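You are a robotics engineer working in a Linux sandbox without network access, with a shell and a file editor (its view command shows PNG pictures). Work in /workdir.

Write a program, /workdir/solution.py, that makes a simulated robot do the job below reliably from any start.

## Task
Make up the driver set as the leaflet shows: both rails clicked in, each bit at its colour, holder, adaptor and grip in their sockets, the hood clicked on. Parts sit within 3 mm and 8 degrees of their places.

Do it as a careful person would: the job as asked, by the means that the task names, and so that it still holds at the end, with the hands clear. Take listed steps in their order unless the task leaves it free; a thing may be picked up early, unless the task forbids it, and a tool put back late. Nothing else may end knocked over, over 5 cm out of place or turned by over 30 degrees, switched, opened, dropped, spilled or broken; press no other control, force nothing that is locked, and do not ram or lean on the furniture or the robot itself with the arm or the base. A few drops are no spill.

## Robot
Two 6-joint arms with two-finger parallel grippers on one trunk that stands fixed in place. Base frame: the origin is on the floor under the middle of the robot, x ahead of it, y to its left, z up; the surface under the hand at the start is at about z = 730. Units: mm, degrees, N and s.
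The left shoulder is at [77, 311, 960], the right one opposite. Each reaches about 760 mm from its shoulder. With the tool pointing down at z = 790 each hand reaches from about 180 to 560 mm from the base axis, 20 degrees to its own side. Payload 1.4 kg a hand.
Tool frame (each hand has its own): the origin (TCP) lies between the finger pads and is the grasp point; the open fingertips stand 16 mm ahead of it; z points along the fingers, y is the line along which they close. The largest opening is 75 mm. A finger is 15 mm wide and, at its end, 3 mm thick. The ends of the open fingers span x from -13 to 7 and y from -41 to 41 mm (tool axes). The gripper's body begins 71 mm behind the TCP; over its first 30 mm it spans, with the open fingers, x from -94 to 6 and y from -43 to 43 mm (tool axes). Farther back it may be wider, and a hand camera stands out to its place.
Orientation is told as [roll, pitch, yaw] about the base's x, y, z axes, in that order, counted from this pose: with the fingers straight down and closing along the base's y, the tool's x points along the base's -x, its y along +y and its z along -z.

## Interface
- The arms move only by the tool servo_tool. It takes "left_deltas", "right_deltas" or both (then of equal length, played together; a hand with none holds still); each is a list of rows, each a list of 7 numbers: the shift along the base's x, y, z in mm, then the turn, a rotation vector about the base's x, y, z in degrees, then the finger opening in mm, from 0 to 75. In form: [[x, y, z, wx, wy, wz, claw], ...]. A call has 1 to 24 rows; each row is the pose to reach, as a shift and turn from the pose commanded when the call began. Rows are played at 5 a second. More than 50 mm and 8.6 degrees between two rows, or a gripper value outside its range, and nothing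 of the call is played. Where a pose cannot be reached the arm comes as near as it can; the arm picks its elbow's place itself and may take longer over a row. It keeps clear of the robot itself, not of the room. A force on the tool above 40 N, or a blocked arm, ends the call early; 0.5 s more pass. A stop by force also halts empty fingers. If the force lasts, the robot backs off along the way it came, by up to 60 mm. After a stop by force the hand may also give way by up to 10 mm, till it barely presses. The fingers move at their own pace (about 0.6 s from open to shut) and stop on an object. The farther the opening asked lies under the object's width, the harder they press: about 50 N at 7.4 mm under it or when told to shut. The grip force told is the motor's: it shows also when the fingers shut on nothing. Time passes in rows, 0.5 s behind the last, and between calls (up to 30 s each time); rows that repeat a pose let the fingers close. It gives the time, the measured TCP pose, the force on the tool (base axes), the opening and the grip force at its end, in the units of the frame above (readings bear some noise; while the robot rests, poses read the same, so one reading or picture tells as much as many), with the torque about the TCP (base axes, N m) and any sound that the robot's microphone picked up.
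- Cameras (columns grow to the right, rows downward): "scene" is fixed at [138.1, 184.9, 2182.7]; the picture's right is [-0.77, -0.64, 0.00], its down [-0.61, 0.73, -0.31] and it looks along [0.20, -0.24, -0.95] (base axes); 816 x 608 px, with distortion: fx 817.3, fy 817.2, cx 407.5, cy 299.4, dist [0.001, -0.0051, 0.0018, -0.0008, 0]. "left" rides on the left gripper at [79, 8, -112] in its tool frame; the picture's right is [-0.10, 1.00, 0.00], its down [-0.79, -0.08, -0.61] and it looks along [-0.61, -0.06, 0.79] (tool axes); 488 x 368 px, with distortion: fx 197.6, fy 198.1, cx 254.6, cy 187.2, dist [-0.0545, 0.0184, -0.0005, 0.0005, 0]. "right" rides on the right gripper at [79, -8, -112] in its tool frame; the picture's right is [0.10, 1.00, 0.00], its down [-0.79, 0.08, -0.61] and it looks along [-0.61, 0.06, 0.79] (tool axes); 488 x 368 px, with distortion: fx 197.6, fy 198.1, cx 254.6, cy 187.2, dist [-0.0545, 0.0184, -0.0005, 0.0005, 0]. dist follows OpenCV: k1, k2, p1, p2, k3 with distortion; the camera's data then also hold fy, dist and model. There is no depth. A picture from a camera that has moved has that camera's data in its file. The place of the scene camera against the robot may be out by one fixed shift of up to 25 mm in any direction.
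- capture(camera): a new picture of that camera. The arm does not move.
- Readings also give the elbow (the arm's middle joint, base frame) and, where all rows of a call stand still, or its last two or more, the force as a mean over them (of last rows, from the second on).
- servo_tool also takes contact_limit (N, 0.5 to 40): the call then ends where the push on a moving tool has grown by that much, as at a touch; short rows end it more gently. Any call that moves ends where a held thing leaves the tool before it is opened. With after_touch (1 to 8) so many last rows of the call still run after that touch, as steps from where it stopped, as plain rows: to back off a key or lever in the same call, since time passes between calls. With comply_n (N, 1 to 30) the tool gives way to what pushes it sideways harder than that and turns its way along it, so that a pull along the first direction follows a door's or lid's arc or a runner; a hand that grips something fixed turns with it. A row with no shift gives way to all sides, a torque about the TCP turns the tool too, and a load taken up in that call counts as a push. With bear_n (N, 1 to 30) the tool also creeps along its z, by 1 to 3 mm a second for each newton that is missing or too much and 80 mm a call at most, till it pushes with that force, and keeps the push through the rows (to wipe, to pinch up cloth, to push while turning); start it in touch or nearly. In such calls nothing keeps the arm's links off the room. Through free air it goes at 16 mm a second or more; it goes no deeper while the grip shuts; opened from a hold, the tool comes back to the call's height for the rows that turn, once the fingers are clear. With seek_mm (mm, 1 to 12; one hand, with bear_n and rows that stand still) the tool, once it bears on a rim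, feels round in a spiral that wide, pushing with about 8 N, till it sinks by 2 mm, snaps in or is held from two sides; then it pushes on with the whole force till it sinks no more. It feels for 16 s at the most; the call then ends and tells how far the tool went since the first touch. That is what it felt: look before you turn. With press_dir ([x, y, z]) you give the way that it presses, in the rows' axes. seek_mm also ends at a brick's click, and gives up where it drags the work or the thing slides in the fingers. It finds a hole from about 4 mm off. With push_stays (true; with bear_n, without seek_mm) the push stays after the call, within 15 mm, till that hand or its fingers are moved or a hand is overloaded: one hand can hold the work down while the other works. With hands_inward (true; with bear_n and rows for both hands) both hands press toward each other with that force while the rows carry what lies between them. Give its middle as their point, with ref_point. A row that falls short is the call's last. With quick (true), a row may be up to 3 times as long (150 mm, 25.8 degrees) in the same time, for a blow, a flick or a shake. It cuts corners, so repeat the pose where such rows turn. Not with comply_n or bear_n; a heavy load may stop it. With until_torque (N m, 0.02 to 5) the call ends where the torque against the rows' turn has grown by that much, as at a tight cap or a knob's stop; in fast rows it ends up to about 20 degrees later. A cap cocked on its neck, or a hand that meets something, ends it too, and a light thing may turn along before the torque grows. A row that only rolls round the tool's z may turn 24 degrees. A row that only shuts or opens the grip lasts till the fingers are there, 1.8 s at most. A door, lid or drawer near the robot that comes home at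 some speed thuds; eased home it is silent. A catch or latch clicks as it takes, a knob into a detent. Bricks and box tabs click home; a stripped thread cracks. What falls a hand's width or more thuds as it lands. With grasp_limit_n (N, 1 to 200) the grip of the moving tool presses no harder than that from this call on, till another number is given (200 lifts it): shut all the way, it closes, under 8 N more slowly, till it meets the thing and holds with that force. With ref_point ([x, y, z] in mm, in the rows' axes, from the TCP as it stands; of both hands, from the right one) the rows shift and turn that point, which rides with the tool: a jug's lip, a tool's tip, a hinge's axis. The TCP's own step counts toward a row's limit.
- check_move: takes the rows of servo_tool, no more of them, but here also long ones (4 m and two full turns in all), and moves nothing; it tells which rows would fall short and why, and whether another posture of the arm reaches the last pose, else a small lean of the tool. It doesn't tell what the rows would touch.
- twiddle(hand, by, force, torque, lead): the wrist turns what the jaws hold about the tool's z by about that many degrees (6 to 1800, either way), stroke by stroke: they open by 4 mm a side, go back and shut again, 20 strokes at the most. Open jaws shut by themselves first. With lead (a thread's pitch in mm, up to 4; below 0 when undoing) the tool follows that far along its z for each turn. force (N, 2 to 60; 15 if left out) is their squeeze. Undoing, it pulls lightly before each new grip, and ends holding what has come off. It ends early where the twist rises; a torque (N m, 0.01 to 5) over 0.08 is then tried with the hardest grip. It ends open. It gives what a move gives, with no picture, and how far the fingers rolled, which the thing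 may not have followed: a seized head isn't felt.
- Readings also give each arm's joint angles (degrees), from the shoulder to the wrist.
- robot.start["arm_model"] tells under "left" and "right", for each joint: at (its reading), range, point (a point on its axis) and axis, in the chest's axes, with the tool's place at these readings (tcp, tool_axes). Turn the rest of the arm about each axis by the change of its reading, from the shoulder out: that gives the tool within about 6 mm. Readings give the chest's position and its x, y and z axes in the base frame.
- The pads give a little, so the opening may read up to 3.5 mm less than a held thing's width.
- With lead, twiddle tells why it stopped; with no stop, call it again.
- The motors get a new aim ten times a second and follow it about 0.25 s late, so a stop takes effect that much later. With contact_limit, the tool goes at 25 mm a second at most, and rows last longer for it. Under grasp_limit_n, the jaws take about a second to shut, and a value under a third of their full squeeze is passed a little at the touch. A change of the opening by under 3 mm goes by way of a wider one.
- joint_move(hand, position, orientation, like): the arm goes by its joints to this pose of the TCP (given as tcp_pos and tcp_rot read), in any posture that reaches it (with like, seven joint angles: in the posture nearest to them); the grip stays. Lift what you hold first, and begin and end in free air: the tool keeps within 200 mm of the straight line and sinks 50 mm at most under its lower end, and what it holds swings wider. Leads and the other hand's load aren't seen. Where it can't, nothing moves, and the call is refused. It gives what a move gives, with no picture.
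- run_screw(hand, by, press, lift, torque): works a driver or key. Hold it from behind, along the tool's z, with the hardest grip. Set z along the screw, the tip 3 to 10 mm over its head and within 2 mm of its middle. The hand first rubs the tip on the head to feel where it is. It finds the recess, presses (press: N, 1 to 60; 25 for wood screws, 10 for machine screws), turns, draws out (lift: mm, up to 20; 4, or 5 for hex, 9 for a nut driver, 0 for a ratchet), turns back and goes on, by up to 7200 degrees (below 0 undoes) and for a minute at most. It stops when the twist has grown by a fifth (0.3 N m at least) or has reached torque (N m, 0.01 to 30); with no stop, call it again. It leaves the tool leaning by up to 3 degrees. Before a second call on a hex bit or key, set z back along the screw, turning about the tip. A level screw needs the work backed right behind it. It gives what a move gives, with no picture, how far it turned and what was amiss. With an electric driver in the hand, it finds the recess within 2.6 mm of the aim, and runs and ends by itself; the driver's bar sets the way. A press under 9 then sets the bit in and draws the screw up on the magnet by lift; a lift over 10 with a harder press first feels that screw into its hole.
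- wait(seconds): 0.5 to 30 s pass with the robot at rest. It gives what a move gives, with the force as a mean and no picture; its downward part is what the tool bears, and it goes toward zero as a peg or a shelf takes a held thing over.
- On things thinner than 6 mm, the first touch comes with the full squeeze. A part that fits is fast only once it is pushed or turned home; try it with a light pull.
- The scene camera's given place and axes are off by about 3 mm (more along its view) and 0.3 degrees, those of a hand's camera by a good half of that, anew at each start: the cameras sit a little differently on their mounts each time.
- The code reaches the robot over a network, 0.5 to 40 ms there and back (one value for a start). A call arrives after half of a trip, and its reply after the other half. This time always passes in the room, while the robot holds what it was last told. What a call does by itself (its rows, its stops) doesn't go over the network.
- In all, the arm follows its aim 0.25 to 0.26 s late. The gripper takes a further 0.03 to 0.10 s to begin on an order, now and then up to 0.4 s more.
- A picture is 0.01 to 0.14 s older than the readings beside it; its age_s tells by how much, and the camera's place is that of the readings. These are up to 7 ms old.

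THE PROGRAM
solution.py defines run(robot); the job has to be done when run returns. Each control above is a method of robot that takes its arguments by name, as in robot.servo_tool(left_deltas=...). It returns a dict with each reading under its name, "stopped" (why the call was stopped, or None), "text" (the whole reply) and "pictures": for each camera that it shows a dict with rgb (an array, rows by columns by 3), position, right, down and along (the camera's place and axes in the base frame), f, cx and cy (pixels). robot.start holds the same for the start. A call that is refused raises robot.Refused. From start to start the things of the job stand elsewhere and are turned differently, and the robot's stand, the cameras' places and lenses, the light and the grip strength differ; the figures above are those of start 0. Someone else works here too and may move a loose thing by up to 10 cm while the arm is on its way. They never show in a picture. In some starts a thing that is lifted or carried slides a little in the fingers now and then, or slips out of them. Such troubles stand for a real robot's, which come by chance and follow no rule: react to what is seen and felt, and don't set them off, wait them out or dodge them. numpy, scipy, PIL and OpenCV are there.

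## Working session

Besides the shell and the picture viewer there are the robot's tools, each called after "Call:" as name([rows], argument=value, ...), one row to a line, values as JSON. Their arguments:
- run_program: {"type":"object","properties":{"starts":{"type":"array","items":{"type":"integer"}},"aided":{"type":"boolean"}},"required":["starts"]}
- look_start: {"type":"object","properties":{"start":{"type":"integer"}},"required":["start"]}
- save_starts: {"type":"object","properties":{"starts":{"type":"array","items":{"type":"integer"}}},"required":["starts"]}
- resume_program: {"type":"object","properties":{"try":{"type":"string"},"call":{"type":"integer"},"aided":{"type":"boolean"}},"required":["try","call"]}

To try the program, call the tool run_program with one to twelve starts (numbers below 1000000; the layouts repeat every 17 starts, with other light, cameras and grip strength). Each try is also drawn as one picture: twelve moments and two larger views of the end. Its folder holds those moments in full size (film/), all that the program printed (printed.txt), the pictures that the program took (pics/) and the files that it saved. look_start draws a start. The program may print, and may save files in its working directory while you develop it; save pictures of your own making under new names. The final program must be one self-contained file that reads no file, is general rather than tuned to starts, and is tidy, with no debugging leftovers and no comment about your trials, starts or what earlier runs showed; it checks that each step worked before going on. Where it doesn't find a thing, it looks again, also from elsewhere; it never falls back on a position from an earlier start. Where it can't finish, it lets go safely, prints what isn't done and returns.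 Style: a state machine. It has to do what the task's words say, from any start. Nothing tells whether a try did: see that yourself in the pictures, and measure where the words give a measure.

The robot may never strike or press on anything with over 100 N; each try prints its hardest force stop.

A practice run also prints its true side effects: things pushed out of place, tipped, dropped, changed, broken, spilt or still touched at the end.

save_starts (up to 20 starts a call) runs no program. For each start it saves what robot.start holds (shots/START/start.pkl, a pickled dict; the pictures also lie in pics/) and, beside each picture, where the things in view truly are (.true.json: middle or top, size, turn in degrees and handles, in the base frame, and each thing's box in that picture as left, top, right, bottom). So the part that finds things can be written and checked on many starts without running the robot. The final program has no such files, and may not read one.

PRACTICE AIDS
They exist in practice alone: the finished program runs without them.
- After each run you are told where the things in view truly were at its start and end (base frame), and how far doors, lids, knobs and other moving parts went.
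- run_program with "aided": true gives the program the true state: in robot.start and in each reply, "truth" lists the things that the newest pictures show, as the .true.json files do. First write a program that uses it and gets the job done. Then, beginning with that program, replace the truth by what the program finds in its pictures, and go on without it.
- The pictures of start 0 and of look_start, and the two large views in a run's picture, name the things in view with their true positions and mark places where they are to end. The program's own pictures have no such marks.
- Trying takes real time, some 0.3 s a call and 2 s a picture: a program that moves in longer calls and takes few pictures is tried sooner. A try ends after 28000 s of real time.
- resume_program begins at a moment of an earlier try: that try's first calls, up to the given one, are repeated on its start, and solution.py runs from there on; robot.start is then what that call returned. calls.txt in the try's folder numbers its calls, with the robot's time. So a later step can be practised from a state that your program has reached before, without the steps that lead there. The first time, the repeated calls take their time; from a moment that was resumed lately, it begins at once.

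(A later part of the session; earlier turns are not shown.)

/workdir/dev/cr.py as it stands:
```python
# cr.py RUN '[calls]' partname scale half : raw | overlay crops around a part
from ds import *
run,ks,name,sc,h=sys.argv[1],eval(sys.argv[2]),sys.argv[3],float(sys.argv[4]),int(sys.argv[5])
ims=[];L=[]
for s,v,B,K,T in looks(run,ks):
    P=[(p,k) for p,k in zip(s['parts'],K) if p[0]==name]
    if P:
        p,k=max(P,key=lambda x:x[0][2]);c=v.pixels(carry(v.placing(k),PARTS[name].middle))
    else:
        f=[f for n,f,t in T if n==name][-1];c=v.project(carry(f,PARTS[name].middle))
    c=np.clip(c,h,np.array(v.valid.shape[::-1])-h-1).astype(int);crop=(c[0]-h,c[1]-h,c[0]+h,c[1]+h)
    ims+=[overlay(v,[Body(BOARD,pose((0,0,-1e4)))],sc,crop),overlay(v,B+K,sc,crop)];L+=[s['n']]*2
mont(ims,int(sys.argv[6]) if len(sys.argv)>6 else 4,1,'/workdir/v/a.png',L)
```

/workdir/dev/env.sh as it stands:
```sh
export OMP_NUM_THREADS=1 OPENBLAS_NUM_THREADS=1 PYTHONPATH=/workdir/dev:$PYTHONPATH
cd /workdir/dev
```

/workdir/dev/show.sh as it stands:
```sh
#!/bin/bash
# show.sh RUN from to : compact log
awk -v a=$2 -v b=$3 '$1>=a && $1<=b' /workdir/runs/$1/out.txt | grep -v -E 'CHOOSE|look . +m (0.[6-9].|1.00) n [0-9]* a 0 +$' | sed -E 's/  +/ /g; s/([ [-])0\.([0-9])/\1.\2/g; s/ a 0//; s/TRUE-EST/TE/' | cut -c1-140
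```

```bash
cd /workdir; dev/show.sh 029_start38 600 905 | grep -v "SURVEY\|trimmed\|align\|floor" | awk 'NR<=150' | cut -c1-125
```

```text
600 DROP white bit CROSS [525.6 76.2 858.7]
600 SETBACK dropped on purpose
600 RECOVER white bit left
602 SETBACK the jaws are empty
602 RECOVER white bit left
603 FIND white bit left
605 found white bit [78.8 227.5 6.1] [-1.00 .00 .00] 1.07 .61 False False
605 ends white bit .08 .52 .45 31.00 30.80
605 APPROACH white bit left
605 pick left l25 t0 False [68.5]
607 ends white bit .17 .46 .37 35.40 33.20
607 GRASP white bit left
611 shut 10.50 [29.9 .00 1.7]
613 look l m .82 n 625 held .81 TE [.81 -.54 -.18] tilt 90/90
613 ends white bit .35 .80 .62 30.80 26.30
613 lifted 10.50
613 CARRY white bit left
613 way 19.11 [-120.5 126.8 -4.0] l24 t0 [77.7]
615 look l m .85 n 637 held .69 TE [.66 -.22 -.60] tilt 90/90
615 ends white bit .48 .67 .54 35.20 27.30
615 SET_DOWN white bit left
617 look l m .88 n 493 held .61 TE [.31 -1.05 .10] tilt 90/90
621 LET_GO white bit left
625 found white bit [-142.3 98.5 -4.1] [-1.00 -.00 -.00] .57 .67 False False
625 ends white bit .01 .66 .65 33.20 38.60
625 APPROACH white bit left
625 pick left l-29 t-15 False [63.7]
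628 ends white bit .01 .42 .88 18.20 6.90
628 GRASP white bit left
636 shut 10.50 [27.1 .00 32.6]
638 look l m .88 n 583 held .14 TE [6.2 9.7 1.24] tilt 90/90
638 ends white bit -.24 .22 .48 29.80 27.40
638 lifted 10.50
638 CARRY white bit left
638 way 22.63 [-170.0 189.0 -4.0] l-30 t-12 [43.0]
641 look l m .88 n 601 held .40 TE [.72 .11 1.19] tilt 91/91
641 ends white bit .51 .46 .20 26.40 32.80
641 SET_DOWN white bit left
643 look l m .89 n 277 held .38 TE [.39 1.17 1.50] tilt 91/90
644 LET_GO white bit left
648 FIND white bit left
650 found white bit [-165.8 212.3 -4.1] [-1.00 .00 .00] .69 .53 False False
650 ends white bit .58 .43 .35 29.10 33.20
650 APPROACH white bit left
650 pick left l-36 t0 False [11.6]
653 ends white bit .75 .70 .53 25.20 27.20
653 GRASP white bit left
660 shut 10.50 [21.1 -.00 31.5]
662 look l m .92 n 853 held .13 TE [.98 -2.7 1.6] tilt 89/90
662 ends white bit .68 .13 .21 23.70 25.70
662 lifted 10.80
662 CARRY white bit left
662 way 7.78 [-68.0 60.0 .00] l52 t0 [96.8]
665 look l m .89 n 857 held .37 TE [-1.29 -.30 -2.2] tilt 1/1
665 ends white bit .84 .38 .22 26.70 28.40
665 slid white bit [1.9 .03 1.48 -.03 -.00 .03] .37 .63 27.70 24.70
665 SET_DOWN white bit left
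667 look l m .76 n 878 held .55 TE [-1.6 -.44 -.08] tilt 1/0
669 LET_GO white bit left
673 found white bit [-72.3 58.1 24.7] [.00 .00 1.00] 1.17 .90 False False
673 APPROACH white bit left
673 pick right l20 t0 True [73.4]
677 GRASP white bit right
685 shut 10.50 [12.3 -.00 36.5]
687 look r m .81 n 647 held .48 TE [.30 .59 .81] tilt 0/0
687 ends white bit .86 .62 .60 33.90 33.00
687 slid white bit [-.38 -.02 -.99 -.06 .00 .02] .48 .59 34.20 36.90
687 lifted 10.50
687 CARRY white bit right
687 way .29 seat l20 t0 [91.6]
689 look r m .88 n 671 held .49 TE [-.14 -.15 -.65] tilt 0/0
689 ends white bit 1.01 .60 .45 36.90 34.70
689 slid white bit [-.19 .03 -.52 .02 .01 -.01] .49 .60 36.90 36.90
690 LINE_UP white bit right
691 look r m .85 n 601 held .52 TE [-.71 -.00 -1.10] tilt 0/0
694 look r m .85 n 613 held .53 TE [-.39 .10 -1.35] tilt 0/0
696 dip -> [-.55 .62 11.1 .13 .48 1.01]
696 SLIP_IN white bit right
698 look r m .86 n 604 held .53 TE [-.63 .10 -.96] tilt 0/0
698 push 5 2 .00 -> [-.03 -.34 11.4 .05 .11 .92] [3.7 -.60 10.5] 
698 BACK_OFF white bit right
700 LINE_UP white bit right
701 look r m .86 n 612 held .56 TE [-.03 .32 -1.45] tilt 0/0
704 look r m .85 n 610 held .54 TE [-.74 .35 -1.6] tilt 1/1
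713 dip -> [-.19 .03 11.7 -.08 -.05 2.2]
713 SLIP_IN white bit right
715 look r m .84 n 603 held .52 TE [-.69 .24 -1.11] tilt 0/1
715 push 5 2 .00 -> [-.05 .91 11.6 .31 -.13 2.2] [.60 .80 7.9] 
715 BACK_OFF white bit right
717 LINE_UP white bit right
718 look r m .84 n 606 held .57 TE [-.90 .48 -.85] tilt 0/0
721 look r m .84 n 603 held .57 TE [.02 -.03 -1.35] tilt 1/1
723 dip -> [.54 .49 12.6 .86 .23 -.75]
723 SLIP_IN white bit right
725 look r m .85 n 601 held .55 TE [-.84 .32 -1.11] tilt 1/1
725 push 5 2 .00 -> [1.11 .37 13.6 .83 .16 -1.13] [1.8 -.10 8.2] 
725 BACK_OFF white bit right
727 CARRY white bit right
727 way 6.30 [-68.0 60.0 .00] l20 t0 [73.6]
730 look r m .79 n 679 held .66 TE [.41 .34 -1.10] tilt 0/0
730 ends white bit 1.08 .70 .62 33.90 33.30
730 SET_DOWN white bit right
732 look r m .82 n 782 held .61 TE [-.34 .27 -.64] tilt 1/0
735 LET_GO white bit right
739 found white bit [-67.3 62.2 24.7] [.00 .00 1.00] 1.10 .80 False False
739 APPROACH white bit right
739 pick right l20 t0 True [73.5]
741 GRASP white bit right
746 shut 10.50 [12.8 .00 37.9]
748 look r m .78 n 679 held .61 TE [.27 .24 -.34] tilt 0/0
748 ends white bit 1.13 .73 .69 35.20 31.40
748 lifted 10.50
748 CARRY white bit right
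748 way .29 seat l20 t0 [88.7]
750 look r m .85 n 675 held .57 TE [.37 -.23 .00] tilt 0/0
750 ends white bit 1.29 .79 .63 32.40 33.10
750 slid white bit [-.25 .03 -.73 .01 .02 -.00] .57 .68 35.00 34.40
751 LINE_UP white bit right
752 look r m .85 n 607 held .67 TE [-.69 .19 -1.00] tilt 0/0
755 look r m .84 n 615 held .66 TE [-.36 .02 -.74] tilt 0/0
760 dip -> [-.32 -.33 10.6 .14 .22 1.6]
760 SLIP_IN white bit right
762 look r m .84 n 611 held .65 TE [-.83 -.43 -.85] tilt 0/0
762 push 5 2 .00 -> [-.01 .18 11.4 .06 .09 1.43] [1.8 -1.00 8.3] 
762 BACK_OFF white bit right
764 LINE_UP white bit right
765 look r m .84 n 614 held .55 TE [-.20 -.20 -.78] tilt 0/0
772 look r m .85 n 611 held .56 TE [.09 -.37 -.70] tilt 1/1
773 dip -> [.22 .05 12.2 -.29 -.11 1.8]
773 SLIP_IN white bit right
775 look r m .84 n 612 held .57 TE [-.64 -.29 -.90] tilt 0/1
775 push 5 2 .00 -> [-.14 1.35 11.4 .36 -.19 2.0] [1.7 .40 8.1] 
775 BACK_OFF white bit right
777 LINE_UP white bit right
778 look r m .84 n 621 held .59 TE [-.08 -.35 -.59] tilt 1/1
782 look r m .83 n 593 held .61 TE [-.68 -.01 -.93] tilt 1/1
789 look r m .83 n 605 held .60 TE [-.73 -.14 -1.38] tilt 1/1
791 dip -> [.28 .48 12.1 .82 .34 -.80]
791 SLIP_IN white bit right
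793 look r m .85 n 601 held .63 TE [-.41 -.20 -.81] tilt 0/1
793 push 5 2 .00 -> [.59 -.40 12.3 .46 .22 -1.43] [.80 -1.00 7.1] 
793 BACK_OFF white bit right
795 CARRY white bit right
795 way .46 seat l20 t0 [88.7]
798 look r m .86 n 679 held .66 TE [-.90 -.69 -.80] tilt 0/0
798 ends white bit 1.52 .74 .50 33.00 33.00
799 LINE_UP white bit right
800 look r m .84 n 592 held .68 TE [-.41 -.18 -.61] tilt 1/0
804 look r m .85 n 613 held .59 TE [-.21 .14 -.87] tilt 1/1
805 dip -> [-.14 .17 10.8 .34 .39 .69]
```

```bash
cd /workdir; dev/show.sh 029_start38 805 945 | grep -v "SURVEY\|trimmed\|align\|floor\|LINE_UP\|SLIP_IN\|BACK_OFF" | cut -c1-125 | awk '/push|dip|way|shut|pick|slid|found/' ; . dev/env.sh; python3 cr.py 029_start38 '[755,762,865,910]' 'white bit' 4 45 4
```

```text
805 dip -> [-.14 .17 10.8 .34 .39 .69]
807 push 5 2 .00 -> [.05 .10 11.3 .28 .33 -.12] [3.2 -.30 10.4] 
823 dip -> [.06 -.13 11.6 .51 .36 .60]
825 push 5 2 .00 -> [1.18 .13 11.3 .35 .10 .26] [2.2 -.30 8.7] 
844 dip -> [-.03 .08 11.7 .24 -.35 2.3]
846 push 5 2 .00 -> [.12 .08 12.6 .30 -.38 2.0] [-7.0 -1.7 6.1] 
848 way .41 seat l20 t0 [89.0]
858 dip -> [.10 -.18 12.6 .00 .10 1.43]
860 push 5 2 .00 -> [1.06 .43 13.5 .05 -.04 1.32] [2.8 .80 10.1] 
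878 dip -> [.62 .19 12.5 1.5 .48 .20]
880 push 5 2 .00 -> [1.13 .20 13.5 1.6 .18 -.33] [3.4 .70 9.6] 
885 way 6.36 [-68.0 60.0 .00] l20 t0 [70.8]
896 found white bit [-67.8 61.1 24.7] [.00 .00 1.00] 1.11 .90 False False
896 pick right l20 t0 True [73.3]
902 shut 10.50 [12.3 .00 37.8]
904 slid white bit [.04 .06 .13 -.04 -.00 .01] .60 .70 36.20 35.20
904 way .29 seat l20 t0 [89.9]
914 dip -> [-.58 -.44 10.4 -.00 .29 1.7]
916 push 5 2 .00 -> [.04 .36 10.5 .22 .15 1.6] [2.8 .00 7.5] 
918 push 6 3 .00 -> [.02 .40 10.4 .23 .16 1.15] [3.3 -.30 10.7] 
920 push 2 3 -8 -> [.15 .44 10.3 .18 -.20 -7.2] [4.1 -.20 2.0] 
922 push 2 3 -8 -> [.11 .36 8.4 .08 -.40 -15.2] [4.5 .90 .80] 
924 push 2 3 -8 -> [-.19 .17 1.8 -.11 -.20 -22.7] [3.7 2.1 -1.5] 
926 push 2.30 3 .00 -> [.02 .30 .16 -.07 -.14 -22.8] [-5.0 -.90 4.3] 
930 pick right l19 t0 True [115.4]
935 shut 10.80 [15.4 -.00 44.6]
937 way .00 seat l19 t0 [57.2]
```

View /workdir/v/a.png

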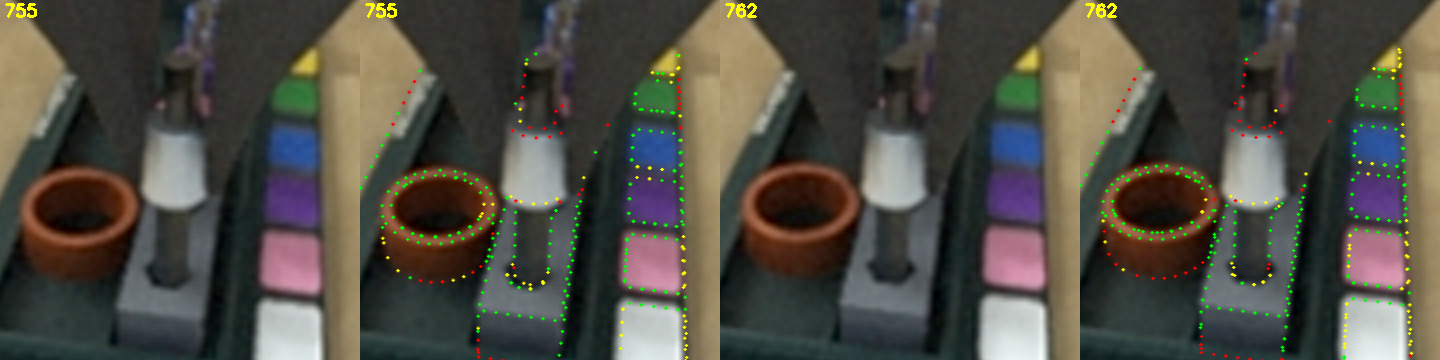

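```bash
cd /workdir; dev/show.sh 029_start47 128 530 | cut -c1-125 | awk '/push|way|shut|pick|slid|found|held/' | awk '!/held/ || ++k%12==0' | head -40; dev/show.sh 029_start34 920 1020 | cut -c1-125 | awk '/push|way|shut|pick|slid|found|held/' | awk '!/held/ || ++k%5==0' | head -30; . dev/env.sh; python3 cr.py 029_start47 '[1104,1106,1112,1132]' 'adaptor' 4 45 4
```

```text
130 found red bit [41.4 259.8 24.8] [-.00 -.00 1.00] .82 .43 False True
130 pick left l19 t0 True [76.7]
142 found red bit [33.6 257.1 33.7] [.00 -.00 1.00] .83 .71 False False
142 pick left l19 t0 True [46.8]
148 shut 10.60 [11.8 .00 36.9]
150 way .02 seat l20 t0 [41.7]
162 push 5 2 .00 -> [-2.1 1.8 6.5 .28 .54 1.06] [-.10 .70 5.1] 
164 push 6 3 .00 -> [-1.9 1.7 6.5 .09 .21 1.11] [3.3 -1.8 11.9] 
166 push 2 3 8 -> [-.90 1.9 6.5 .07 -.18 9.0] [-.80 1.7 7.1] 
168 push 2 3 8 -> [-.55 2.3 6.5 .28 .00 16.8] [-5.2 5.2 5.0] 
170 push 2 3 8 -> [-.24 2.9 6.5 .11 .03 24.6] [-5.8 5.2 4.4] 
172 push 2 3 8 -> [-.18 3.2 6.5 .01 .01 32.3] [-6.1 5.3 3.8] 
174 push 2 3 8 -> [-.41 4.0 6.6 .02 -.18 40.4] [-6.2 5.1 4.9] 
176 look l m .85 n 953 held .27 TE [-5.7 -1.7 5.4] tilt 0/0
176 push 2 3 8 -> [-.71 4.8 6.6 .32 .03 48.0] [-7.2 4.8 4.9] 
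178 push 2 3 8 -> [-1.16 5.6 6.7 .23 .17 55.6] [-6.0 5.1 4.7] 
180 push 2 3 -8 -> [-.64 4.2 6.7 -.09 -.15 47.5] [6.0 -5.1 3.0] 
182 push 2 3 -8 -> [-1.06 3.2 6.6 -.13 .25 39.3] [2.7 -2.7 2.4] 
184 push 2 3 -8 -> [-1.17 2.4 6.5 -.16 .17 31.3] [4.8 -4.8 2.8] 
186 push 2 3 -8 -> [-1.6 1.5 6.4 -.27 .15 23.3] [4.8 -3.8 2.6] 
188 push 2 3 -8 -> [-2.1 .84 6.5 .03 .31 15.3] [3.8 -3.0 4.0] 
190 push 2 3 -8 -> [-2.4 .33 6.5 .06 .28 7.6] [4.6 -3.8 .80] 
192 push 2 3 -8 -> [-2.8 -.24 6.6 -.12 .17 -.27] [5.5 -5.3 3.9] 
203 push 5 2 .00 -> [-1.26 -.27 6.5 .13 .10 -1.16] [-1.20 -.30 6.8] 
205 look l m .91 n 993 held .35 TE [-4.4 3.1 5.7] tilt 1/0
205 push 6 3 .00 -> [-1.17 -.47 6.5 -.20 .24 -1.22] [2.6 -2.4 9.0] 
207 push 2 3 8 -> [.09 .13 6.6 -.66 .32 6.6] [-1.20 -.10 7.5] 
209 push 2 3 8 -> [.87 .80 6.5 -.16 -.45 14.6] [-5.1 4.5 4.7] 
211 push 2 3 8 -> [1.35 1.8 6.5 .30 -.24 22.5] [-1.5 2.8 4.5] 
213 push 2 3 8 -> [1.7 2.3 6.5 .05 .02 30.1] [-2.5 2.8 4.9] 
215 push 2 3 8 -> [1.9 3.2 6.6 -.03 -.24 37.9] [-3.6 3.9 5.5] 
217 push 2 3 8 -> [2.0 4.3 6.7 -.11 -.09 46.0] [-6.1 5.3 4.2] 
219 push 2 3 8 -> [1.7 5.4 6.7 .12 -.18 54.2] [-6.0 6.3 4.8] 
221 push 2 3 -8 -> [1.7 4.0 6.7 .14 -.27 46.2] [6.2 -4.8 2.5] 
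223 push 2 3 -8 -> [1.45 2.8 6.6 .04 .10 38.1] [6.6 -5.9 3.6] 
225 push 2 3 -8 -> [.97 1.8 6.4 .14 -.03 30.4] [5.8 -3.6 2.7] 
227 push 2 3 -8 -> [.51 .66 6.5 -.01 -.05 22.5] [5.4 -5.5 3.1] 
229 look l m .88 n 983 held .37 TE [-5.4 1.7 5.6] tilt 1/0
229 push 2 3 -8 -> [.02 -.36 6.5 -.12 -.02 14.8] [5.2 -4.3 2.8] 
231 push 2 3 -8 -> [-.54 -1.24 6.6 -.36 .07 6.9] [5.7 -5.3 2.4] 
923 found adaptor [-18.6 .65 31.6] [.01 -.00 1.00] 1.00 .78 False False
923 pick right l30 t0 True [115.3]
931 shut 11.70 [15.9 .00 32.8]
933 slid adaptor [.46 -.17 .85 -.01 -.02 .00] .62 .75 40.00 39.10
933 way .37 seat l29 t0 [119.9]
947 look r m .87 n 828 held .61 TE [2.8 -.26 -2.5] tilt 0/1
947 push 5 2 .00 -> [1.47 .11 15.2 -.52 -.36 1.8] [.50 .70 10.9] 
965 push 5 2 .00 -> [1.7 -.12 15.3 .07 -.29 -.21] [-.40 .90 11.0] 
973 look r m .86 n 790 held .54 TE [3.6 -.06 -2.0] tilt 1/1
980 push 5 2 .00 -> [2.4 1.11 15.3 .24 -.57 -.99] [-5.4 -1.6 5.8] 
982 way .37 seat l29 t0 [120.0]
1005 look r m .87 n 827 held .58 TE [3.5 .35 -2.4] tilt 1/0
1016 push 5 2 .00 -> [-2.2 -.37 4.5 -.12 .33 .35] [1.00 1.00 2.9] 
1018 push 4.97 3 .00 -> [-2.2 -.30 2.2 -.11 .28 .31] [-.20 .90 10.1] 
1020 push 2.67 6 .00 -> [-2.1 -.28 2.1 -.02 .08 .31] [.00 1.00 13.5] 
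```

View /workdir/v/a.png

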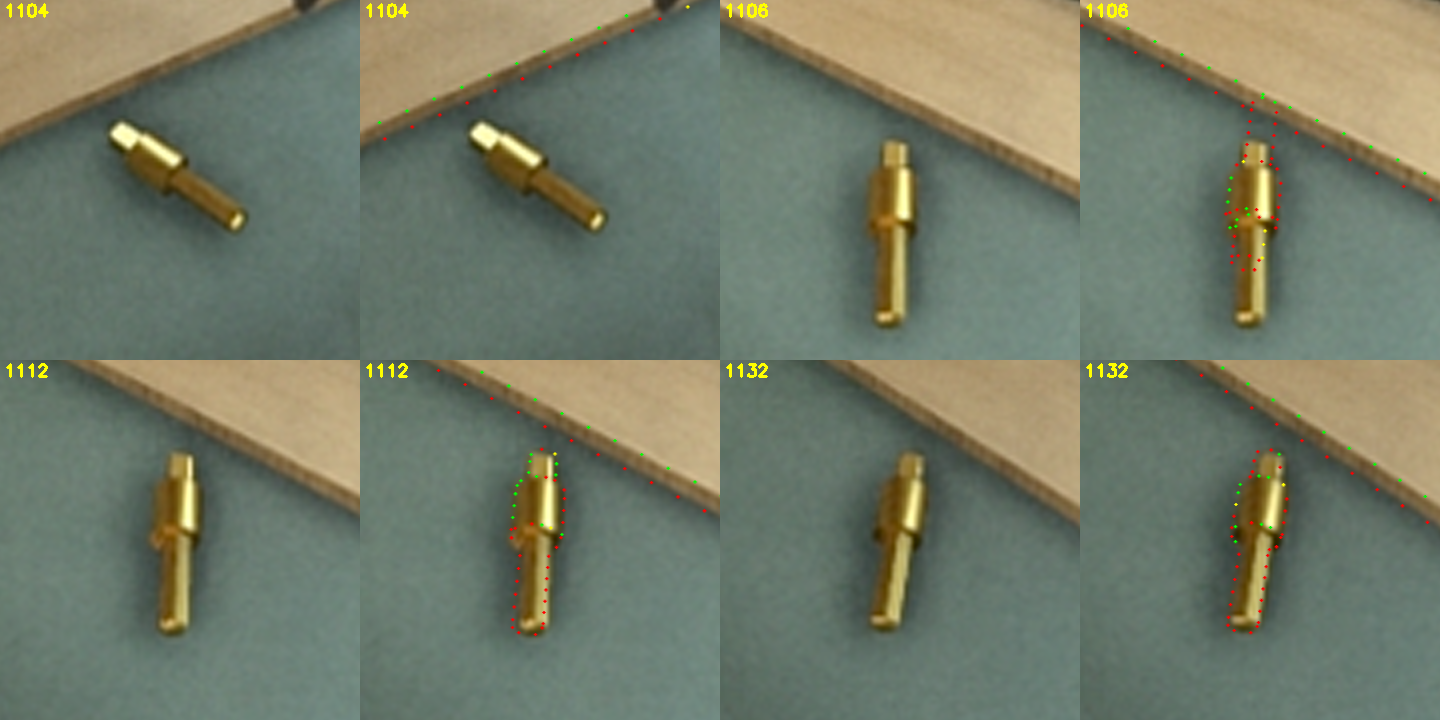

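```bash
cd /workdir; for f in runs/02[4-9]*/out.txt; do echo -n "$(basename $(dirname $f) | sed s/_start/:/) "; grep " slid " $f | sed -E 's/ bit//; s/\[//' | awk '{d=sqrt($4^2+$6^2); if(d>2.5) printf "%s@%d:%.0f ", substr($3,1,4),$1,d}'; echo; done | awk 'NF>1' | cut -c1-200; ls runs | grep -c "^02[4-9]"; cat src/20_solid.py
```

```text
024:15 rail@83:5 
024:48 rail@72:3 
025:31 rail@38:3 
028:0 rail@88:6 
028:22 rail@106:5 
028:24 rail@101:5 
028:25 adap@462:12 
028:31 rail@48:6 rail@126:4 
028:32 rail@97:3 whit@350:10 whit@541:10 
029:34 rail@200:3 hood@1317:3 
029:38 rail@77:3 
029:43 oran@167:9 
029:47 rail@98:5 
31


# ---------------------------------------------------------------------------------------------
# Solid models: everything is made of convex pieces of one colour each.
# ---------------------------------------------------------------------------------------------

class Piece:
    """A convex solid between two rings of corners, with the colours that its faces show upward and sideways.
    The edges of a piece of trust 0 are not used."""

    def __init__(self, low, high, colour, side=None, trust=1.0):
        low, high = np.asarray(low, float), np.asarray(high, float)
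        count = len(low)
        self.corners = np.vstack([low, high])
        self.trust = trust
        here, ahead = np.arange(count), np.roll(np.arange(count), -1)
        walls = np.cross(high[ahead] - low, high - low[ahead])
        caps = [np.cross(ring - ring.mean(0), ring[ahead] - ring.mean(0)).sum(0) for ring in (low, high)]
        normals = unit(np.vstack([walls, caps]))
        centres = np.vstack([(low + high + low[ahead] + high[ahead]) / 4, low.mean(0), high.mean(0)])
        outward = np.sign(np.sum(normals * (centres - self.corners.mean(0)), axis=1))
        self.normals = normals * outward[:, None]
        self.offsets = np.sum(self.normals * centres, axis=1)
        self.colours = np.array([colour if side is None else side, colour], float)
        self.ends = np.vstack([np.c_[here, ahead], np.c_[here, ahead] + count, np.c_[ahead, ahead + count]])
        self.faces = np.vstack([np.c_[here, np.full(count, count)], np.c_[here, np.full(count, count + 1)],
                                np.c_[here, ahead]])
        self.sharp = np.r_[np.ones(2 * count, bool), np.full(count, count < 9)]

    def samples(self):
        """Points well inside, the more the larger the piece looks."""
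        low, high = self.corners.min(0), self.corners.max(0)
        rim = np.minimum(1.6, (high - low) / 2.1)
        points = low + rim + (high - low - 2 * rim) * qmc.Halton(3, scramble=False).random(120)[1:]
        inside = (points @ self.normals.T < self.offsets - 0.8 * np.abs(self.normals) @ rim).all(1)
        return points[inside][:int(min(np.prod(np.sort(high - low)[1:]) / 14, 40))]


def box(x, y, z, colour, side=None, trust=1.0):
    ring = np.array([(x[0], y[0]), (x[1], y[0]), (x[1], y[1]), (x[0], y[1])], float)
    return Piece(np.c_[ring, [z[0]] * 4], np.c_[ring, [z[1]] * 4], colour, side, trust)


def rod(width, z, colour, side=None, at=(0, 0), trust=1.0):
    """An upright cylinder, or a cone if two widths are given."""
    angles = np.arange(16) * np.pi / 8
    ring = np.c_[np.cos(angles), np.sin(angles)] * 0.5064
    low, high = (np.c_[ring * w + at, [h] * 16] for w, h in zip(np.broadcast_to(width, 2), z))
    return Piece(low, high, colour, side, trust)


def hexagon(flats, z, colour, side=None, at=(0, 0), trust=1.0, corner=0.0):
    """An upright hexagonal prism with a corner in the given direction."""
    angles = np.radians(np.arange(6) * 60 + corner)
    ring = np.c_[np.cos(angles), np.sin(angles)] * flats / np.sqrt(3) + at
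    return Piece(np.c_[ring, [z[0]] * 6], np.c_[ring, [z[1]] * 6], colour, side, trust)


def about(middle, size):
    return middle - size / 2, middle + size / 2


class Shape:
    """Pieces that move together. Clear ones take up room, but do not show."""

    def __init__(self, pieces, clear=()):
        self.pieces, self.bulk = pieces, pieces + list(clear)
        first_face = np.cumsum([0] + [len(p.normals) for p in pieces])
        self.first_corner = np.cumsum([0] + [len(p.corners) for p in pieces])[:-1]
        self.corners = np.vstack([p.corners for p in pieces])
        self.normals = np.vstack([p.normals for p in pieces])
        self.offsets = np.concatenate([p.offsets for p in pieces])
        self.ends = np.vstack([p.corners[p.ends] for p in pieces])
        self.faces = np.vstack([p.faces + first for p, first in zip(pieces, first_face)])
        self.sharp = np.concatenate([p.sharp for p in pieces])
        self.trust = np.concatenate([np.full(len(p.ends), p.trust) for p in pieces])

    def edge_points(self, spacing):
        points = np.vstack([np.linspace(a, b, int(length(b - a) / spacing) + 2)
                            for piece in self.bulk for a, b in piece.corners[piece.ends]])
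        return points[np.unique(np.floor(points / (0.75 * spacing)), axis=0, return_index=True)[1]]

    def cloud(self):
        """Points for finding out what the shape would run into."""
        return self.edge_points(8.0)

    def skin(self):
        """Closer points, for finding out how it would lie."""
        return self.edge_points(2.0)


class Body:
    """A shape at a pose. play: how far the pose may be out (x, y, z, then turns); None if fixed."""

    def __init__(self, shape, frame, play=None, on_hand=False, used=True):
        self.shape, self.frame, self.play, self.on_hand, self.used = shape, frame, play, on_hand, used
        self.seen = self.match = 0.0
        self.spread = None

    def backdrop(self):
        """A stand-in that only hides what lies behind it."""
        return Body(self.shape, self.frame, None, self.on_hand, False)
```

```bash
cd /workdir; cat src/30_vision.py; cat dev/ds.py
```

```text
# ---------------------------------------------------------------------------------------------
# Vision: the edges of the models are matched to the edges in a picture.
# ---------------------------------------------------------------------------------------------

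TAP = 0.5                                   # spacing of the readings across an edge, px
TAPS = (np.arange(16) - 7.5) * TAP
NEAR = 15.0                                 # nothing closer to a camera is looked at
GAMMA = 2.2                                 # of the cameras


def slope_filter(count, blur):
    """Takes readings across an edge to their blurred slope."""
    gaps = (np.arange(count - 1)[:, None] - np.arange(count - 1)[None, :]) * TAP
    smooth = np.exp(-0.5 * (gaps / blur) ** 2) * TAP / (blur * np.sqrt(2 * np.pi))
    return (smooth @ np.diff(np.eye(count), axis=0) / TAP).astype(np.float32)


def as_light(colours):
    """Runs of colours as amounts of light, in which a lens blurs evenly, on about their own scale."""
    level = colours.mean(axis=(-2, -1), keepdims=True) + 8
    return level / GAMMA * ((colours + 8) / level) ** GAMMA


class View:
    """An undistorted picture. Its camera sits at mount on a carrier (a tool) whose pose is frame."""

    def __init__(self, picture, frame=None, mount=None):
        lens = np.array([[picture["f"], 0, picture["cx"]], [0, picture.get("fy", picture["f"]), picture["cy"]],
                         [0, 0, 1]])
        rows, columns = picture["rgb"].shape[:2]
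        self.f, self.centre = float(picture["f"]), np.array([picture["cx"] + 16.0, picture["cy"] + 12.0])
        plain = np.array([[self.f, 0, self.centre[0]], [0, self.f, self.centre[1]], [0, 0, 1]])
        mx, my = cv2.initUndistortRectifyMap(lens, np.asarray(picture.get("dist", np.zeros(5)), float), None,
                                             plain, (columns + 32, rows + 24), cv2.CV_32FC1)
        self.image = cv2.remap(picture["rgb"].astype(np.float32), mx, my, cv2.INTER_CUBIC,
                               borderMode=cv2.BORDER_REPLICATE).clip(0, 255)
        self.valid = (mx > 4) & (my > 4) & (mx < columns - 5) & (my < rows - 5)
        self.frame = camera_pose(picture) if frame is None else frame
        self.mount = np.eye(4) if mount is None else mount
        self.play, self.blurred = None, {}

    @property
    def camera(self):
        return self.frame @ self.mount

    def fixed(self):
        view = copy.copy(self)
        view.play = None
        return view

    def placing(self, body):
        """The pose of a body in the camera's frame."""
        return inverse(self.mount if body.on_hand else self.camera) @ body.frame

    def pixels(self, points):
        return points[..., :2] / np.maximum(points[..., 2:], NEAR) * self.f + self.centre

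    def project(self, points):
        return self.pixels(carry(inverse(self.camera), points))

    def inside(self, pixels):
        at = np.clip(np.round(pixels), 0, np.array(self.valid.shape[::-1]) - 1).astype(int)
        return self.valid[at[..., 1], at[..., 0]]

    def read(self, pixels, image=None):
        grid = pixels.astype(np.float32)
        return cv2.remap(self.image if image is None else image, grid[..., 0], grid[..., 1], cv2.INTER_LINEAR,
                         borderMode=cv2.BORDER_REPLICATE)

    def slopes(self, blur):
        """The picture's slopes to the right and downward, scaled so that a clear edge has length 1."""
        if blur not in self.blurred:
            soft = cv2.GaussianBlur(self.image, (0, 0), blur)
            both = np.dstack([cv2.Sobel(soft, cv2.CV_32F, 1, 0), cv2.Sobel(soft, cv2.CV_32F, 0, 1)]) / 8
            size = np.sqrt(np.sum(both ** 2, axis=2, keepdims=True))
            self.blurred[blur] = both / (size + 7.0 / blur) * self.valid[..., None]
        return self.blurred[blur]

    def ground(self, pixels, height):
        """Where the rays of these pixels meet a level plane."""
        flat = (np.asarray(pixels, float) - self.centre) / self.f
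        rays = np.concatenate([flat, np.ones(flat.shape[:-1] + (1,))], -1) @ self.camera[:3, :3].T
        return self.camera[:3, 3] + rays * (height - self.camera[2, 3]) / rays[..., 2:]

    def cast(self, bodies, pixels):
        """What the models show at these pixels: colour, depth, the body's number and its trust."""
        u, v = pixels.reshape(-1, 2).T.astype(np.float32)
        rays = np.c_[(u - self.centre[0]) / self.f, (v - self.centre[1]) / self.f, np.ones(len(u))]
        colour = np.tile(np.float32(UNKNOWN), (len(u), 1))
        depth, owner, trust = np.full(len(u), 1e5), np.full(len(u), -1), np.ones(len(u))
        for number, body in enumerate(bodies):
            placing = self.placing(body)
            eye, up = inverse(placing)[:3, 3], self.camera[2, :3] @ placing[:3, :3]
            corners = carry(placing, body.shape.corners)
            drawn, first = self.pixels(corners), body.shape.first_corner
            low, high = np.minimum.reduceat(drawn, first), np.maximum.reduceat(drawn, first)
            cut = np.minimum.reduceat(corners[:, 2], first) < NEAR
            low[cut], high[cut] = -1e5, 1e5
            wanted = ((np.maximum.reduceat(corners[:, 2], first) > NEAR) & (low[:, 0] < u.max())
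                      & (high[:, 0] > u.min()) & (low[:, 1] < v.max()) & (high[:, 1] > v.min()))
            for k in np.flatnonzero(wanted):
                piece = body.shape.pieces[k]
                near = np.flatnonzero((u > low[k, 0]) & (u < high[k, 0]) & (v > low[k, 1]) & (v < high[k, 1]))
                if not len(near):
                    continue
                rate = (piece.normals @ placing[:3, :3].T) @ rays[near].T + 1e-12
                reach = (piece.offsets - piece.normals @ eye)[:, None] / rate
                entries = np.where(rate < 0, reach, -1e9)
                entry = entries.max(0)
                hit = (entry < np.where(rate > 0, reach, 1e9).min(0)) & (entry > 0) & (entry < depth[near])
                near = near[hit]
                lit = (piece.normals @ up).clip(0)[entries[:, hit].argmax(0)]
                colour[near] = np.c_[1 - lit, lit] @ piece.colours
                depth[near], owner[near], trust[near] = entry[hit], number, piece.trust
        size = pixels.shape[:-1]
        return colour.reshape(size + (3,)), depth.reshape(size), owner.reshape(size), trust.reshape(size)


def camera_pose(picture):
    axes = np.column_stack([picture["right"], picture["down"], picture["along"]])
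    return pose(picture["position"], Rotation.from_matrix(axes).as_matrix())


class Edges:
    """Points on the model edges that a view should show, with the change of colour across each."""

    def __init__(self, view, bodies, spacing=3.0):
        found = [self.along_edges(view, body, spacing) + (number,) for number, body in enumerate(bodies)
                 if body.used]
        local, seen, across, weight = (np.concatenate([f[k] for f in found]) for k in range(4))
        owner = np.concatenate([np.full(len(f[0]), f[4]) for f in found])
        keep = np.zeros(len(local), bool)
        slope = np.zeros((len(local), len(TAPS) - 1, 3), np.float32)
        pixels = view.pixels(seen)
        if len(local):
            colour, depth, shown, trust = view.cast(bodies, pixels[:, None] + TAPS[:, None] * across[:, None])
            gap = np.abs(depth[:, 7:9] - seen[:, 2:]) < 1.0 + 2.0 * seen[:, 2:] / view.f
            keep = (gap & (shown[:, 7:9] == owner[:, None])).any(1) & (trust[:, 3:-3].min(1) > 0)
            keep &= np.linalg.norm(colour[:, 7] - colour[:, 8], axis=1) > 12
            slope = slope_filter(len(TAPS), 0.9) @ as_light(colour)
            slope *= np.exp(-0.5 * ((TAPS[1:] - TAP / 2) / 1.6) ** 2).astype(np.float32)[:, None]
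        self.local, self.pixels, self.across = local[keep], pixels[keep], across[keep]
        self.weight, self.owner, self.slope = weight[keep], owner[keep], slope[keep]

    @staticmethod
    def along_edges(view, body, spacing):
        shape, placing = body.shape, view.placing(body)
        facing = (shape.normals @ inverse(placing)[:3, 3] > shape.offsets)[shape.faces]
        ends = carry(placing, shape.ends)
        drawn = (facing[:, 0] != facing[:, 1]) | (shape.sharp & facing[:, 0])
        drawn &= (shape.trust > 0) & (ends[:, :, 2].max(1) > NEAR)
        ends, trust = ends[drawn], shape.trust[drawn]
        run = ends[:, 1] - ends[:, 0]
        for k in (0, 1):
            behind = ends[:, k, 2] < NEAR
            ends[behind, k] += run[behind] * ((NEAR - ends[behind, k, 2]) / run[behind, 2])[:, None]
        flat = view.pixels(ends)
        span = np.linalg.norm(flat[:, 1] - flat[:, 0], axis=1)
        gap = np.where(span > 150, 2.5 * spacing, spacing)
        counts = np.diff(np.floor(np.r_[0, np.cumsum(span / gap)] + 0.5)).astype(int)
        edge = np.repeat(np.arange(len(span)), counts)
        share = (np.arange(len(edge)) - np.repeat(np.cumsum(counts) - counts, counts) + 0.5) / counts[edge]
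        near, far = (1 - share) / ends[edge, 0, 2], share / ends[edge, 1, 2]
        seen = (ends[edge, 0] * near[:, None] + ends[edge, 1] * far[:, None]) / (near + far)[:, None]
        across = unit(flat[:, 1] - flat[:, 0])[edge][:, ::-1] * [1, -1]
        keep = view.inside(view.pixels(seen))
        return carry(inverse(placing), seen[keep]), seen[keep], across[keep], trust[edge][keep]

    def match(self, view, reach):
        """For each point: how far across its edge the picture shows it, and how alike (0 to 1)."""
        steps = int(round(reach / TAP))
        line = (np.arange(len(TAPS) + 2 * steps) - 7.5 - steps) * TAP
        colour = view.read(self.pixels[:, None] + line[:, None] * self.across[:, None])
        slope = slope_filter(len(line), 0.5) @ as_light(colour)
        windows = np.lib.stride_tricks.sliding_window_view(slope, len(TAPS) - 1, axis=1)
        wanted = self.slope / np.linalg.norm(self.slope, axis=(1, 2), keepdims=True)
        answer = np.einsum("nsct,ntc->ns", windows, wanted)
        taper = np.exp(-0.5 * ((TAPS[1:] - TAP / 2) / 2.2) ** 2)
        power = np.einsum("nsct,t->ns", windows ** 2, taper)
        floor = 4.0 + 0.12 * np.linalg.norm(self.slope, axis=(1, 2))[:, None]
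        alike = answer / np.sqrt(power + floor ** 2)
        peaks = (answer[:, 1:-1] >= answer[:, :-2]) & (answer[:, 1:-1] >= answer[:, 2:])
        liking = np.where(peaks, alike[:, 1:-1] - 0.12 * (np.arange(1 - steps, steps) / steps) ** 2, -1)
        best, rows = liking.argmax(1) + 1, np.arange(len(liking))
        left, middle, right = (answer[rows, best + k] for k in (-1, 0, 1))
        fine = np.clip((right - left) / np.maximum(2 * (2 * middle - left - right), 1e-6), -0.5, 0.5)
        return (best - steps + fine) * TAP, np.where(liking.max(1) > -1, alike[rows, best], 0).clip(0, 1)

    def motion(self, view, bodies, free):
        """Where the points are drawn now, and how they move in the picture with each free pose."""
        seen = np.zeros((len(self.local), 3))
        moves = np.zeros((len(self.local), 3, 6 * len(free)))
        for number, body in enumerate(bodies):
            rows = np.flatnonzero(self.owner == number)
            if not len(rows):
                continue
            seen[rows] = carry(view.placing(body), self.local[rows])
            placed = carry(body.frame, self.local[rows])
            back = (view.mount if body.on_hand else view.camera)[:3, :3].T
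            for k, item in enumerate(free):
                if item is body or (item is view and not body.on_hand):
                    arm = np.radians(placed - item.frame[:3, 3])
                    spin = np.stack([np.cross(axis, arm) for axis in np.eye(3)], axis=2)
                    both = np.concatenate([np.broadcast_to(np.eye(3), spin.shape), spin], axis=2)
                    moves[rows, :, 6 * k:6 * k + 6] = back @ both * (1 if item is body else -1)
        depth = np.maximum(seen[:, 2], NEAR)[:, None, None]
        return view.pixels(seen), view.f * (moves[:, :2] - seen[:, :2, None] / depth * moves[:, 2:]) / depth


def stiffness(play):
    """Weights of a pose's prior, from six spreads or from a full matrix of weights."""
    play = np.asarray(play, float)
    return np.diag(1 / play ** 2) if play.ndim == 1 else play


def fit(views, bodies, reaches=(4.0, 2.0), priors=None):
    """Moves the free views and bodies till the models' edges lie on those of the pictures."""
    free = [item for item in views + bodies if item.play is not None]
    priors = priors or {}
    priors = [priors.get(item, item.frame) for item in free]
    held = np.zeros((6 * len(free),) * 2)
    for k, item in enumerate(free):
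        held[6 * k:6 * k + 6, 6 * k:6 * k + 6] = stiffness(item.play)
    normal = held
    for reach in reaches:
        found = []
        for view in views:
            edges = Edges(view, bodies)
            if len(edges.local):
                offset, alike = edges.match(view, reach)
                found.append((view, edges, np.sum(edges.pixels * edges.across, axis=1) + offset, alike))
        tally = np.zeros((len(bodies), 2))
        for width in np.linspace(reach + 0.5, max(0.4 * reach, 1.0), 4):
            normal = held.copy()
            pull = held @ np.concatenate([step_between(i.frame, p) for i, p in zip(free, priors)] or [[]])
            tally[:] = 0
            for view, edges, target, alike in found:
                pixels, moves = edges.motion(view, bodies, free)
                slope = np.einsum("nc,nck->nk", edges.across, moves)
                miss = target - np.sum(pixels * edges.across, axis=1)
                good = np.clip((alike - 0.35) / 0.4, 0, 1)
                weight = edges.weight * good * np.clip(1 - (miss / width) ** 2, 0, 1) ** 2 / (0.5 * width) ** 2
                normal += slope.T @ (slope * weight[:, None])
                pull += slope.T @ (miss * weight)
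                np.add.at(tally, edges.owner, edges.weight[:, None] * np.c_[np.ones(len(miss)),
                                                                            good * (np.abs(miss) < 1.0)])
            if free:
                for item, step in zip(free, np.linalg.solve(normal, pull).reshape(-1, 6)):
                    item.frame = nudged(item.frame, step)
    for body, (seen, matched) in zip(bodies, tally):
        body.seen, body.match = seen, matched / max(seen, 1e-6)
    if free:
        spread = np.linalg.inv(normal)
        for k, item in enumerate(free):
            item.spread = spread[6 * k:6 * k + 6, 6 * k:6 * k + 6]


def edge_score(slopes, edges, pixels):
    """For each guess of where the edge points are drawn: how well the picture agrees, up to 1."""
    wanted = unit(edges.slope.sum(1))
    wanted = np.c_[wanted * edges.across[:, :1], wanted * edges.across[:, 1:]] * edges.weight[:, None]
    at = np.clip(pixels + 0.5, 0, np.array(slopes.shape[1::-1]) - 1).astype(np.int32)
    there = slopes.reshape(-1, 6)[at[..., 1] * slopes.shape[1] + at[..., 0]]
    return there.reshape(len(at), -1) @ wanted.ravel().astype(np.float32) / edges.weight.sum()


def search(view, bodies, item, rounds=(4.0, 2.5, 1.5), seed=0):
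    """Tries many poses of one view or body within its play and keeps the one that fits best."""
    edges = Edges(view, bodies, spacing=6.0 if item is view else 2.5)
    if len(edges.local) < 8:
        return
    pixels, moves = edges.motion(view, bodies, [item])
    moves = moves.reshape(-1, 6).astype(np.float32)
    held = stiffness(item.play)
    chance = np.random.default_rng(seed)
    centre, scatter = np.zeros(6), np.linalg.inv(held) * 1.5
    for blur in rounds:
        slopes = view.slopes(blur)
        for _ in range(2):
            steps = np.vstack([centre, chance.multivariate_normal(centre, scatter, 500)])
            drawn = pixels.astype(np.float32) + (steps.astype(np.float32) @ moves.T).reshape(len(steps), -1, 2)
            score = edge_score(slopes, edges, drawn) - 0.002 * np.sum(steps @ held * steps, axis=1)
            best = steps[np.argsort(-score)[:20]]
            centre, scatter = best[0], np.cov(best.T) + 0.05 * scatter
    item.frame = nudged(item.frame, centre)


def sweep(view, bodies, body, frames, blur):
    """Puts a body at that one of the frames at which its edges fit the picture best, and tells how well."""
    edges, slopes = Edges(view, bodies, spacing=6.0), view.slopes(blur)
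    if not len(edges.local):
        return 0.0
    scores = np.concatenate([edge_score(slopes, edges, view.pixels(carry_each(inverse(view.camera) @ some, edges.local)))
                             for some in np.array_split(frames, len(frames) // 1000 + 1)])
    body.frame = frames[scores.argmax()]
    return scores.max()
from lib import *
from rig import load
import hooks;hooks.S['quiet']=True
TN={'rail':'bit rail','holder':'silver bit holder','adaptor':'gold socket adaptor','grip':'stubby grip','hood':'clear hood'}
def tname(n): return TN.get(n,n.replace(' bit',' collar bit'))
PARTS={p.name:p for p in set_of_parts()};BOARD,CASES,LEAF=board_shape(),case_shape(),leaflet_shape()
def tframe(p,t,flip=1):
    tilt=t.get('tilt',0);ax=turn(EZ*t['yaw'])@(turn(EX*tilt*flip) if isinstance(p,Block) else turn(EY*tilt*flip))
    return pose(np.array(t['centre'])-ax@p.middle,ax)
def looks(run,only=None):
    C=load(f'/workdir/runs/{run}/calls.pkl');s0=int(run.split('start')[1])%17;known={}
    for c in C:
        for t in c[2].get('truth',[]) or []:
            if 'centre' in t: known[(t['name'],*np.round(t['centre']))]=t
    for s in load(f'/workdir/runs/{run}/shots.pkl'):
        if only and s['n'] not in only: continue
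        v=View(C[s['n']][2]['pictures'][s['side']],s['frame'],s['mount']);M=s['fixed'][0]@pose(-np.array(CASE[s0]+(740,)))
        B=[Body(BOARD,s['fixed'][0]),Body(CASES,s['fixed'][1]),Body(LEAF,s['fixed'][2],used=False),Body(finger_shape(s['opening']),np.eye(4),on_hand=True,used=False)]
        K=[Body(PARTS[n].shape,f,None,h,u) for n,f,h,u,_,_ in s['parts']]
        T=[(n,M@tframe(p,t),t) for n,p in PARTS.items() for t in known.values() if t['name']==tname(n)]
        yield s,v,B,K,T
RUNS14=[f'014_start{k}' for k in(4,8,15,0,12,7,14,16)]
if __name__=='__main__':
    run,ks,sc=sys.argv[1],eval(sys.argv[2]),float(sys.argv[3]);crop=eval(sys.argv[5]) if len(sys.argv)>5 else None;raw=len(sys.argv)>6
    ims=[];L=[]
    for s,v,B,K,T in looks(run,ks):
        if raw: B=[Body(BOARD,pose((0,0,-1e4)))];K=[]
        ims.append(overlay(v,B+K,sc,crop));L.append(s['n'])
    mont(ims,int(sys.argv[4]),1,'/workdir/v/a.png',L)
```

```bash
cd /workdir; . dev/env.sh; cat lib.py | head -60; cat ../src/10_geom.py | grep -A3 "^def \|^import\|^from" | grep -v '^--' | head -90
```

```text
import glob,pickle,json,sys,time,os
for _f in sorted(glob.glob('/workdir/src/*.py')): exec(compile(open(_f).read(),_f,'exec'))
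from mont import mont
np.set_printoptions(precision=2,suppress=True,linewidth=180)
CASE={0:(520,-130),1:(470,-80),2:(520,-30),3:(470,-130),4:(470,-80),5:(520,-80),6:(470,-130),7:(470,20),8:(470,-80),9:(470,-30),10:(470,-30),11:(470,20),12:(520,20),13:(470,-80),14:(520,-130),15:(470,-130),16:(470,20)}
def tcp(o,side): return pose(o[side+'_tcp_pos'],Rotation.from_euler('xyz',o[side+'_tcp_rot'],degrees=True).as_matrix()@TOOL_DOWN)
def overlay(view,bodies,scale=3,crop=None,rot=True,gamma=0.8):
    im=(255*(view.image/255)**gamma).astype(np.uint8)[:,:,::-1]
    im=cv2.resize(im,None,fx=scale,fy=scale,interpolation=cv2.INTER_CUBIC)
    e=Edges(view,bodies)
    if len(e.local):
        off,al=e.match(view,2.)
        for p,o,a in zip(e.pixels,off,al):
            c=(0,255,0) if a>.55 and abs(o)<.5 else (0,255,255) if a>.55 and abs(o)<1 else (0,0,255)
            cv2.circle(im,tuple(np.round(((p+.5)*scale-.5)*4).astype(int)),4,c,-1,cv2.LINE_AA,2)
    if crop is not None:
        x0,y0,x1,y1=[max(0,int(v*scale)) for v in crop];im=im[y0:y1,x0:x1]
    return np.ascontiguousarray(im[::-1,::-1] if rot else im)
import collections
import copy
import enum
import functools
import itertools

import cv2
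import numpy as np
from scipy.linalg import block_diag
from scipy.optimize import linprog
from scipy.spatial.transform import Rotation
from scipy.stats import qmc

# ---------------------------------------------------------------------------------------------
# Geometry. Poses are 4 x 4 matrices; lengths are in mm and angles in degrees.
def turn(vector):
    return cv2.Rodrigues(np.radians(np.asarray(vector, float)))[0]


def turn_of(matrix):
    return np.degrees(Rotation.from_matrix(matrix).as_rotvec())


def pose(place=(0, 0, 0), axes=None):
    out = np.eye(4)
    out[:3, 3] = place
    if axes is not None:
def inverse(frame):
    return pose(-frame[:3, :3].T @ frame[:3, 3], frame[:3, :3].T)


def carry(frame, points):
    return np.asarray(points, float) @ frame[:3, :3].T + frame[:3, 3]


def carry_each(frames, points):
    """The points as each of many frames carries them."""
    return np.float32(points) @ np.float32(frames[:, :3, :3]).swapaxes(1, 2) + np.float32(frames[:, None, :3, 3])

def shifted(frames, shift):
    out = np.array(frames)
    out[..., :3, 3] += shift
    return out
def level_poses(places, headings):
    """Every heading at every place."""
    turns = np.array([pose(axes=turn(EZ * heading)) for heading in headings])
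    return shifted(np.tile(turns, (len(places), 1, 1)), np.repeat(places, len(turns), axis=0))
def lattice(*ranges):
    return np.stack(np.meshgrid(*ranges, indexing="ij"), -1).reshape(-1, len(ranges)).astype(float)


def nudged(frame, step):
    """The frame shifted by step[:3] and turned about its own origin by step[3:], in base axes."""
    return pose(frame[:3, 3] + step[:3], turn(step[3:]) @ frame[:3, :3])

def step_between(start, end):
    return np.r_[end[:3, 3] - start[:3, 3], turn_of(end[:3, :3] @ start[:3, :3].T)]


def length(vector):
    return float(np.linalg.norm(vector))


def unit(vector):
    return vector / np.maximum(np.linalg.norm(vector, axis=-1, keepdims=True), 1e-9)


def azimuth(vector):
    return float(np.degrees(np.arctan2(vector[1], vector[0])))


def angle_between(a, b):
    return float(np.degrees(np.arccos(np.clip(unit(a) @ unit(b), -1, 1))))


def tool_axes(heading, lean, roll=0.0):
    """A tool that leans forward along the heading and is then rolled about its fingers."""
    return turn(EZ * heading) @ turn(-EY * lean) @ turn(EZ * roll) @ TOOL_DOWN
```

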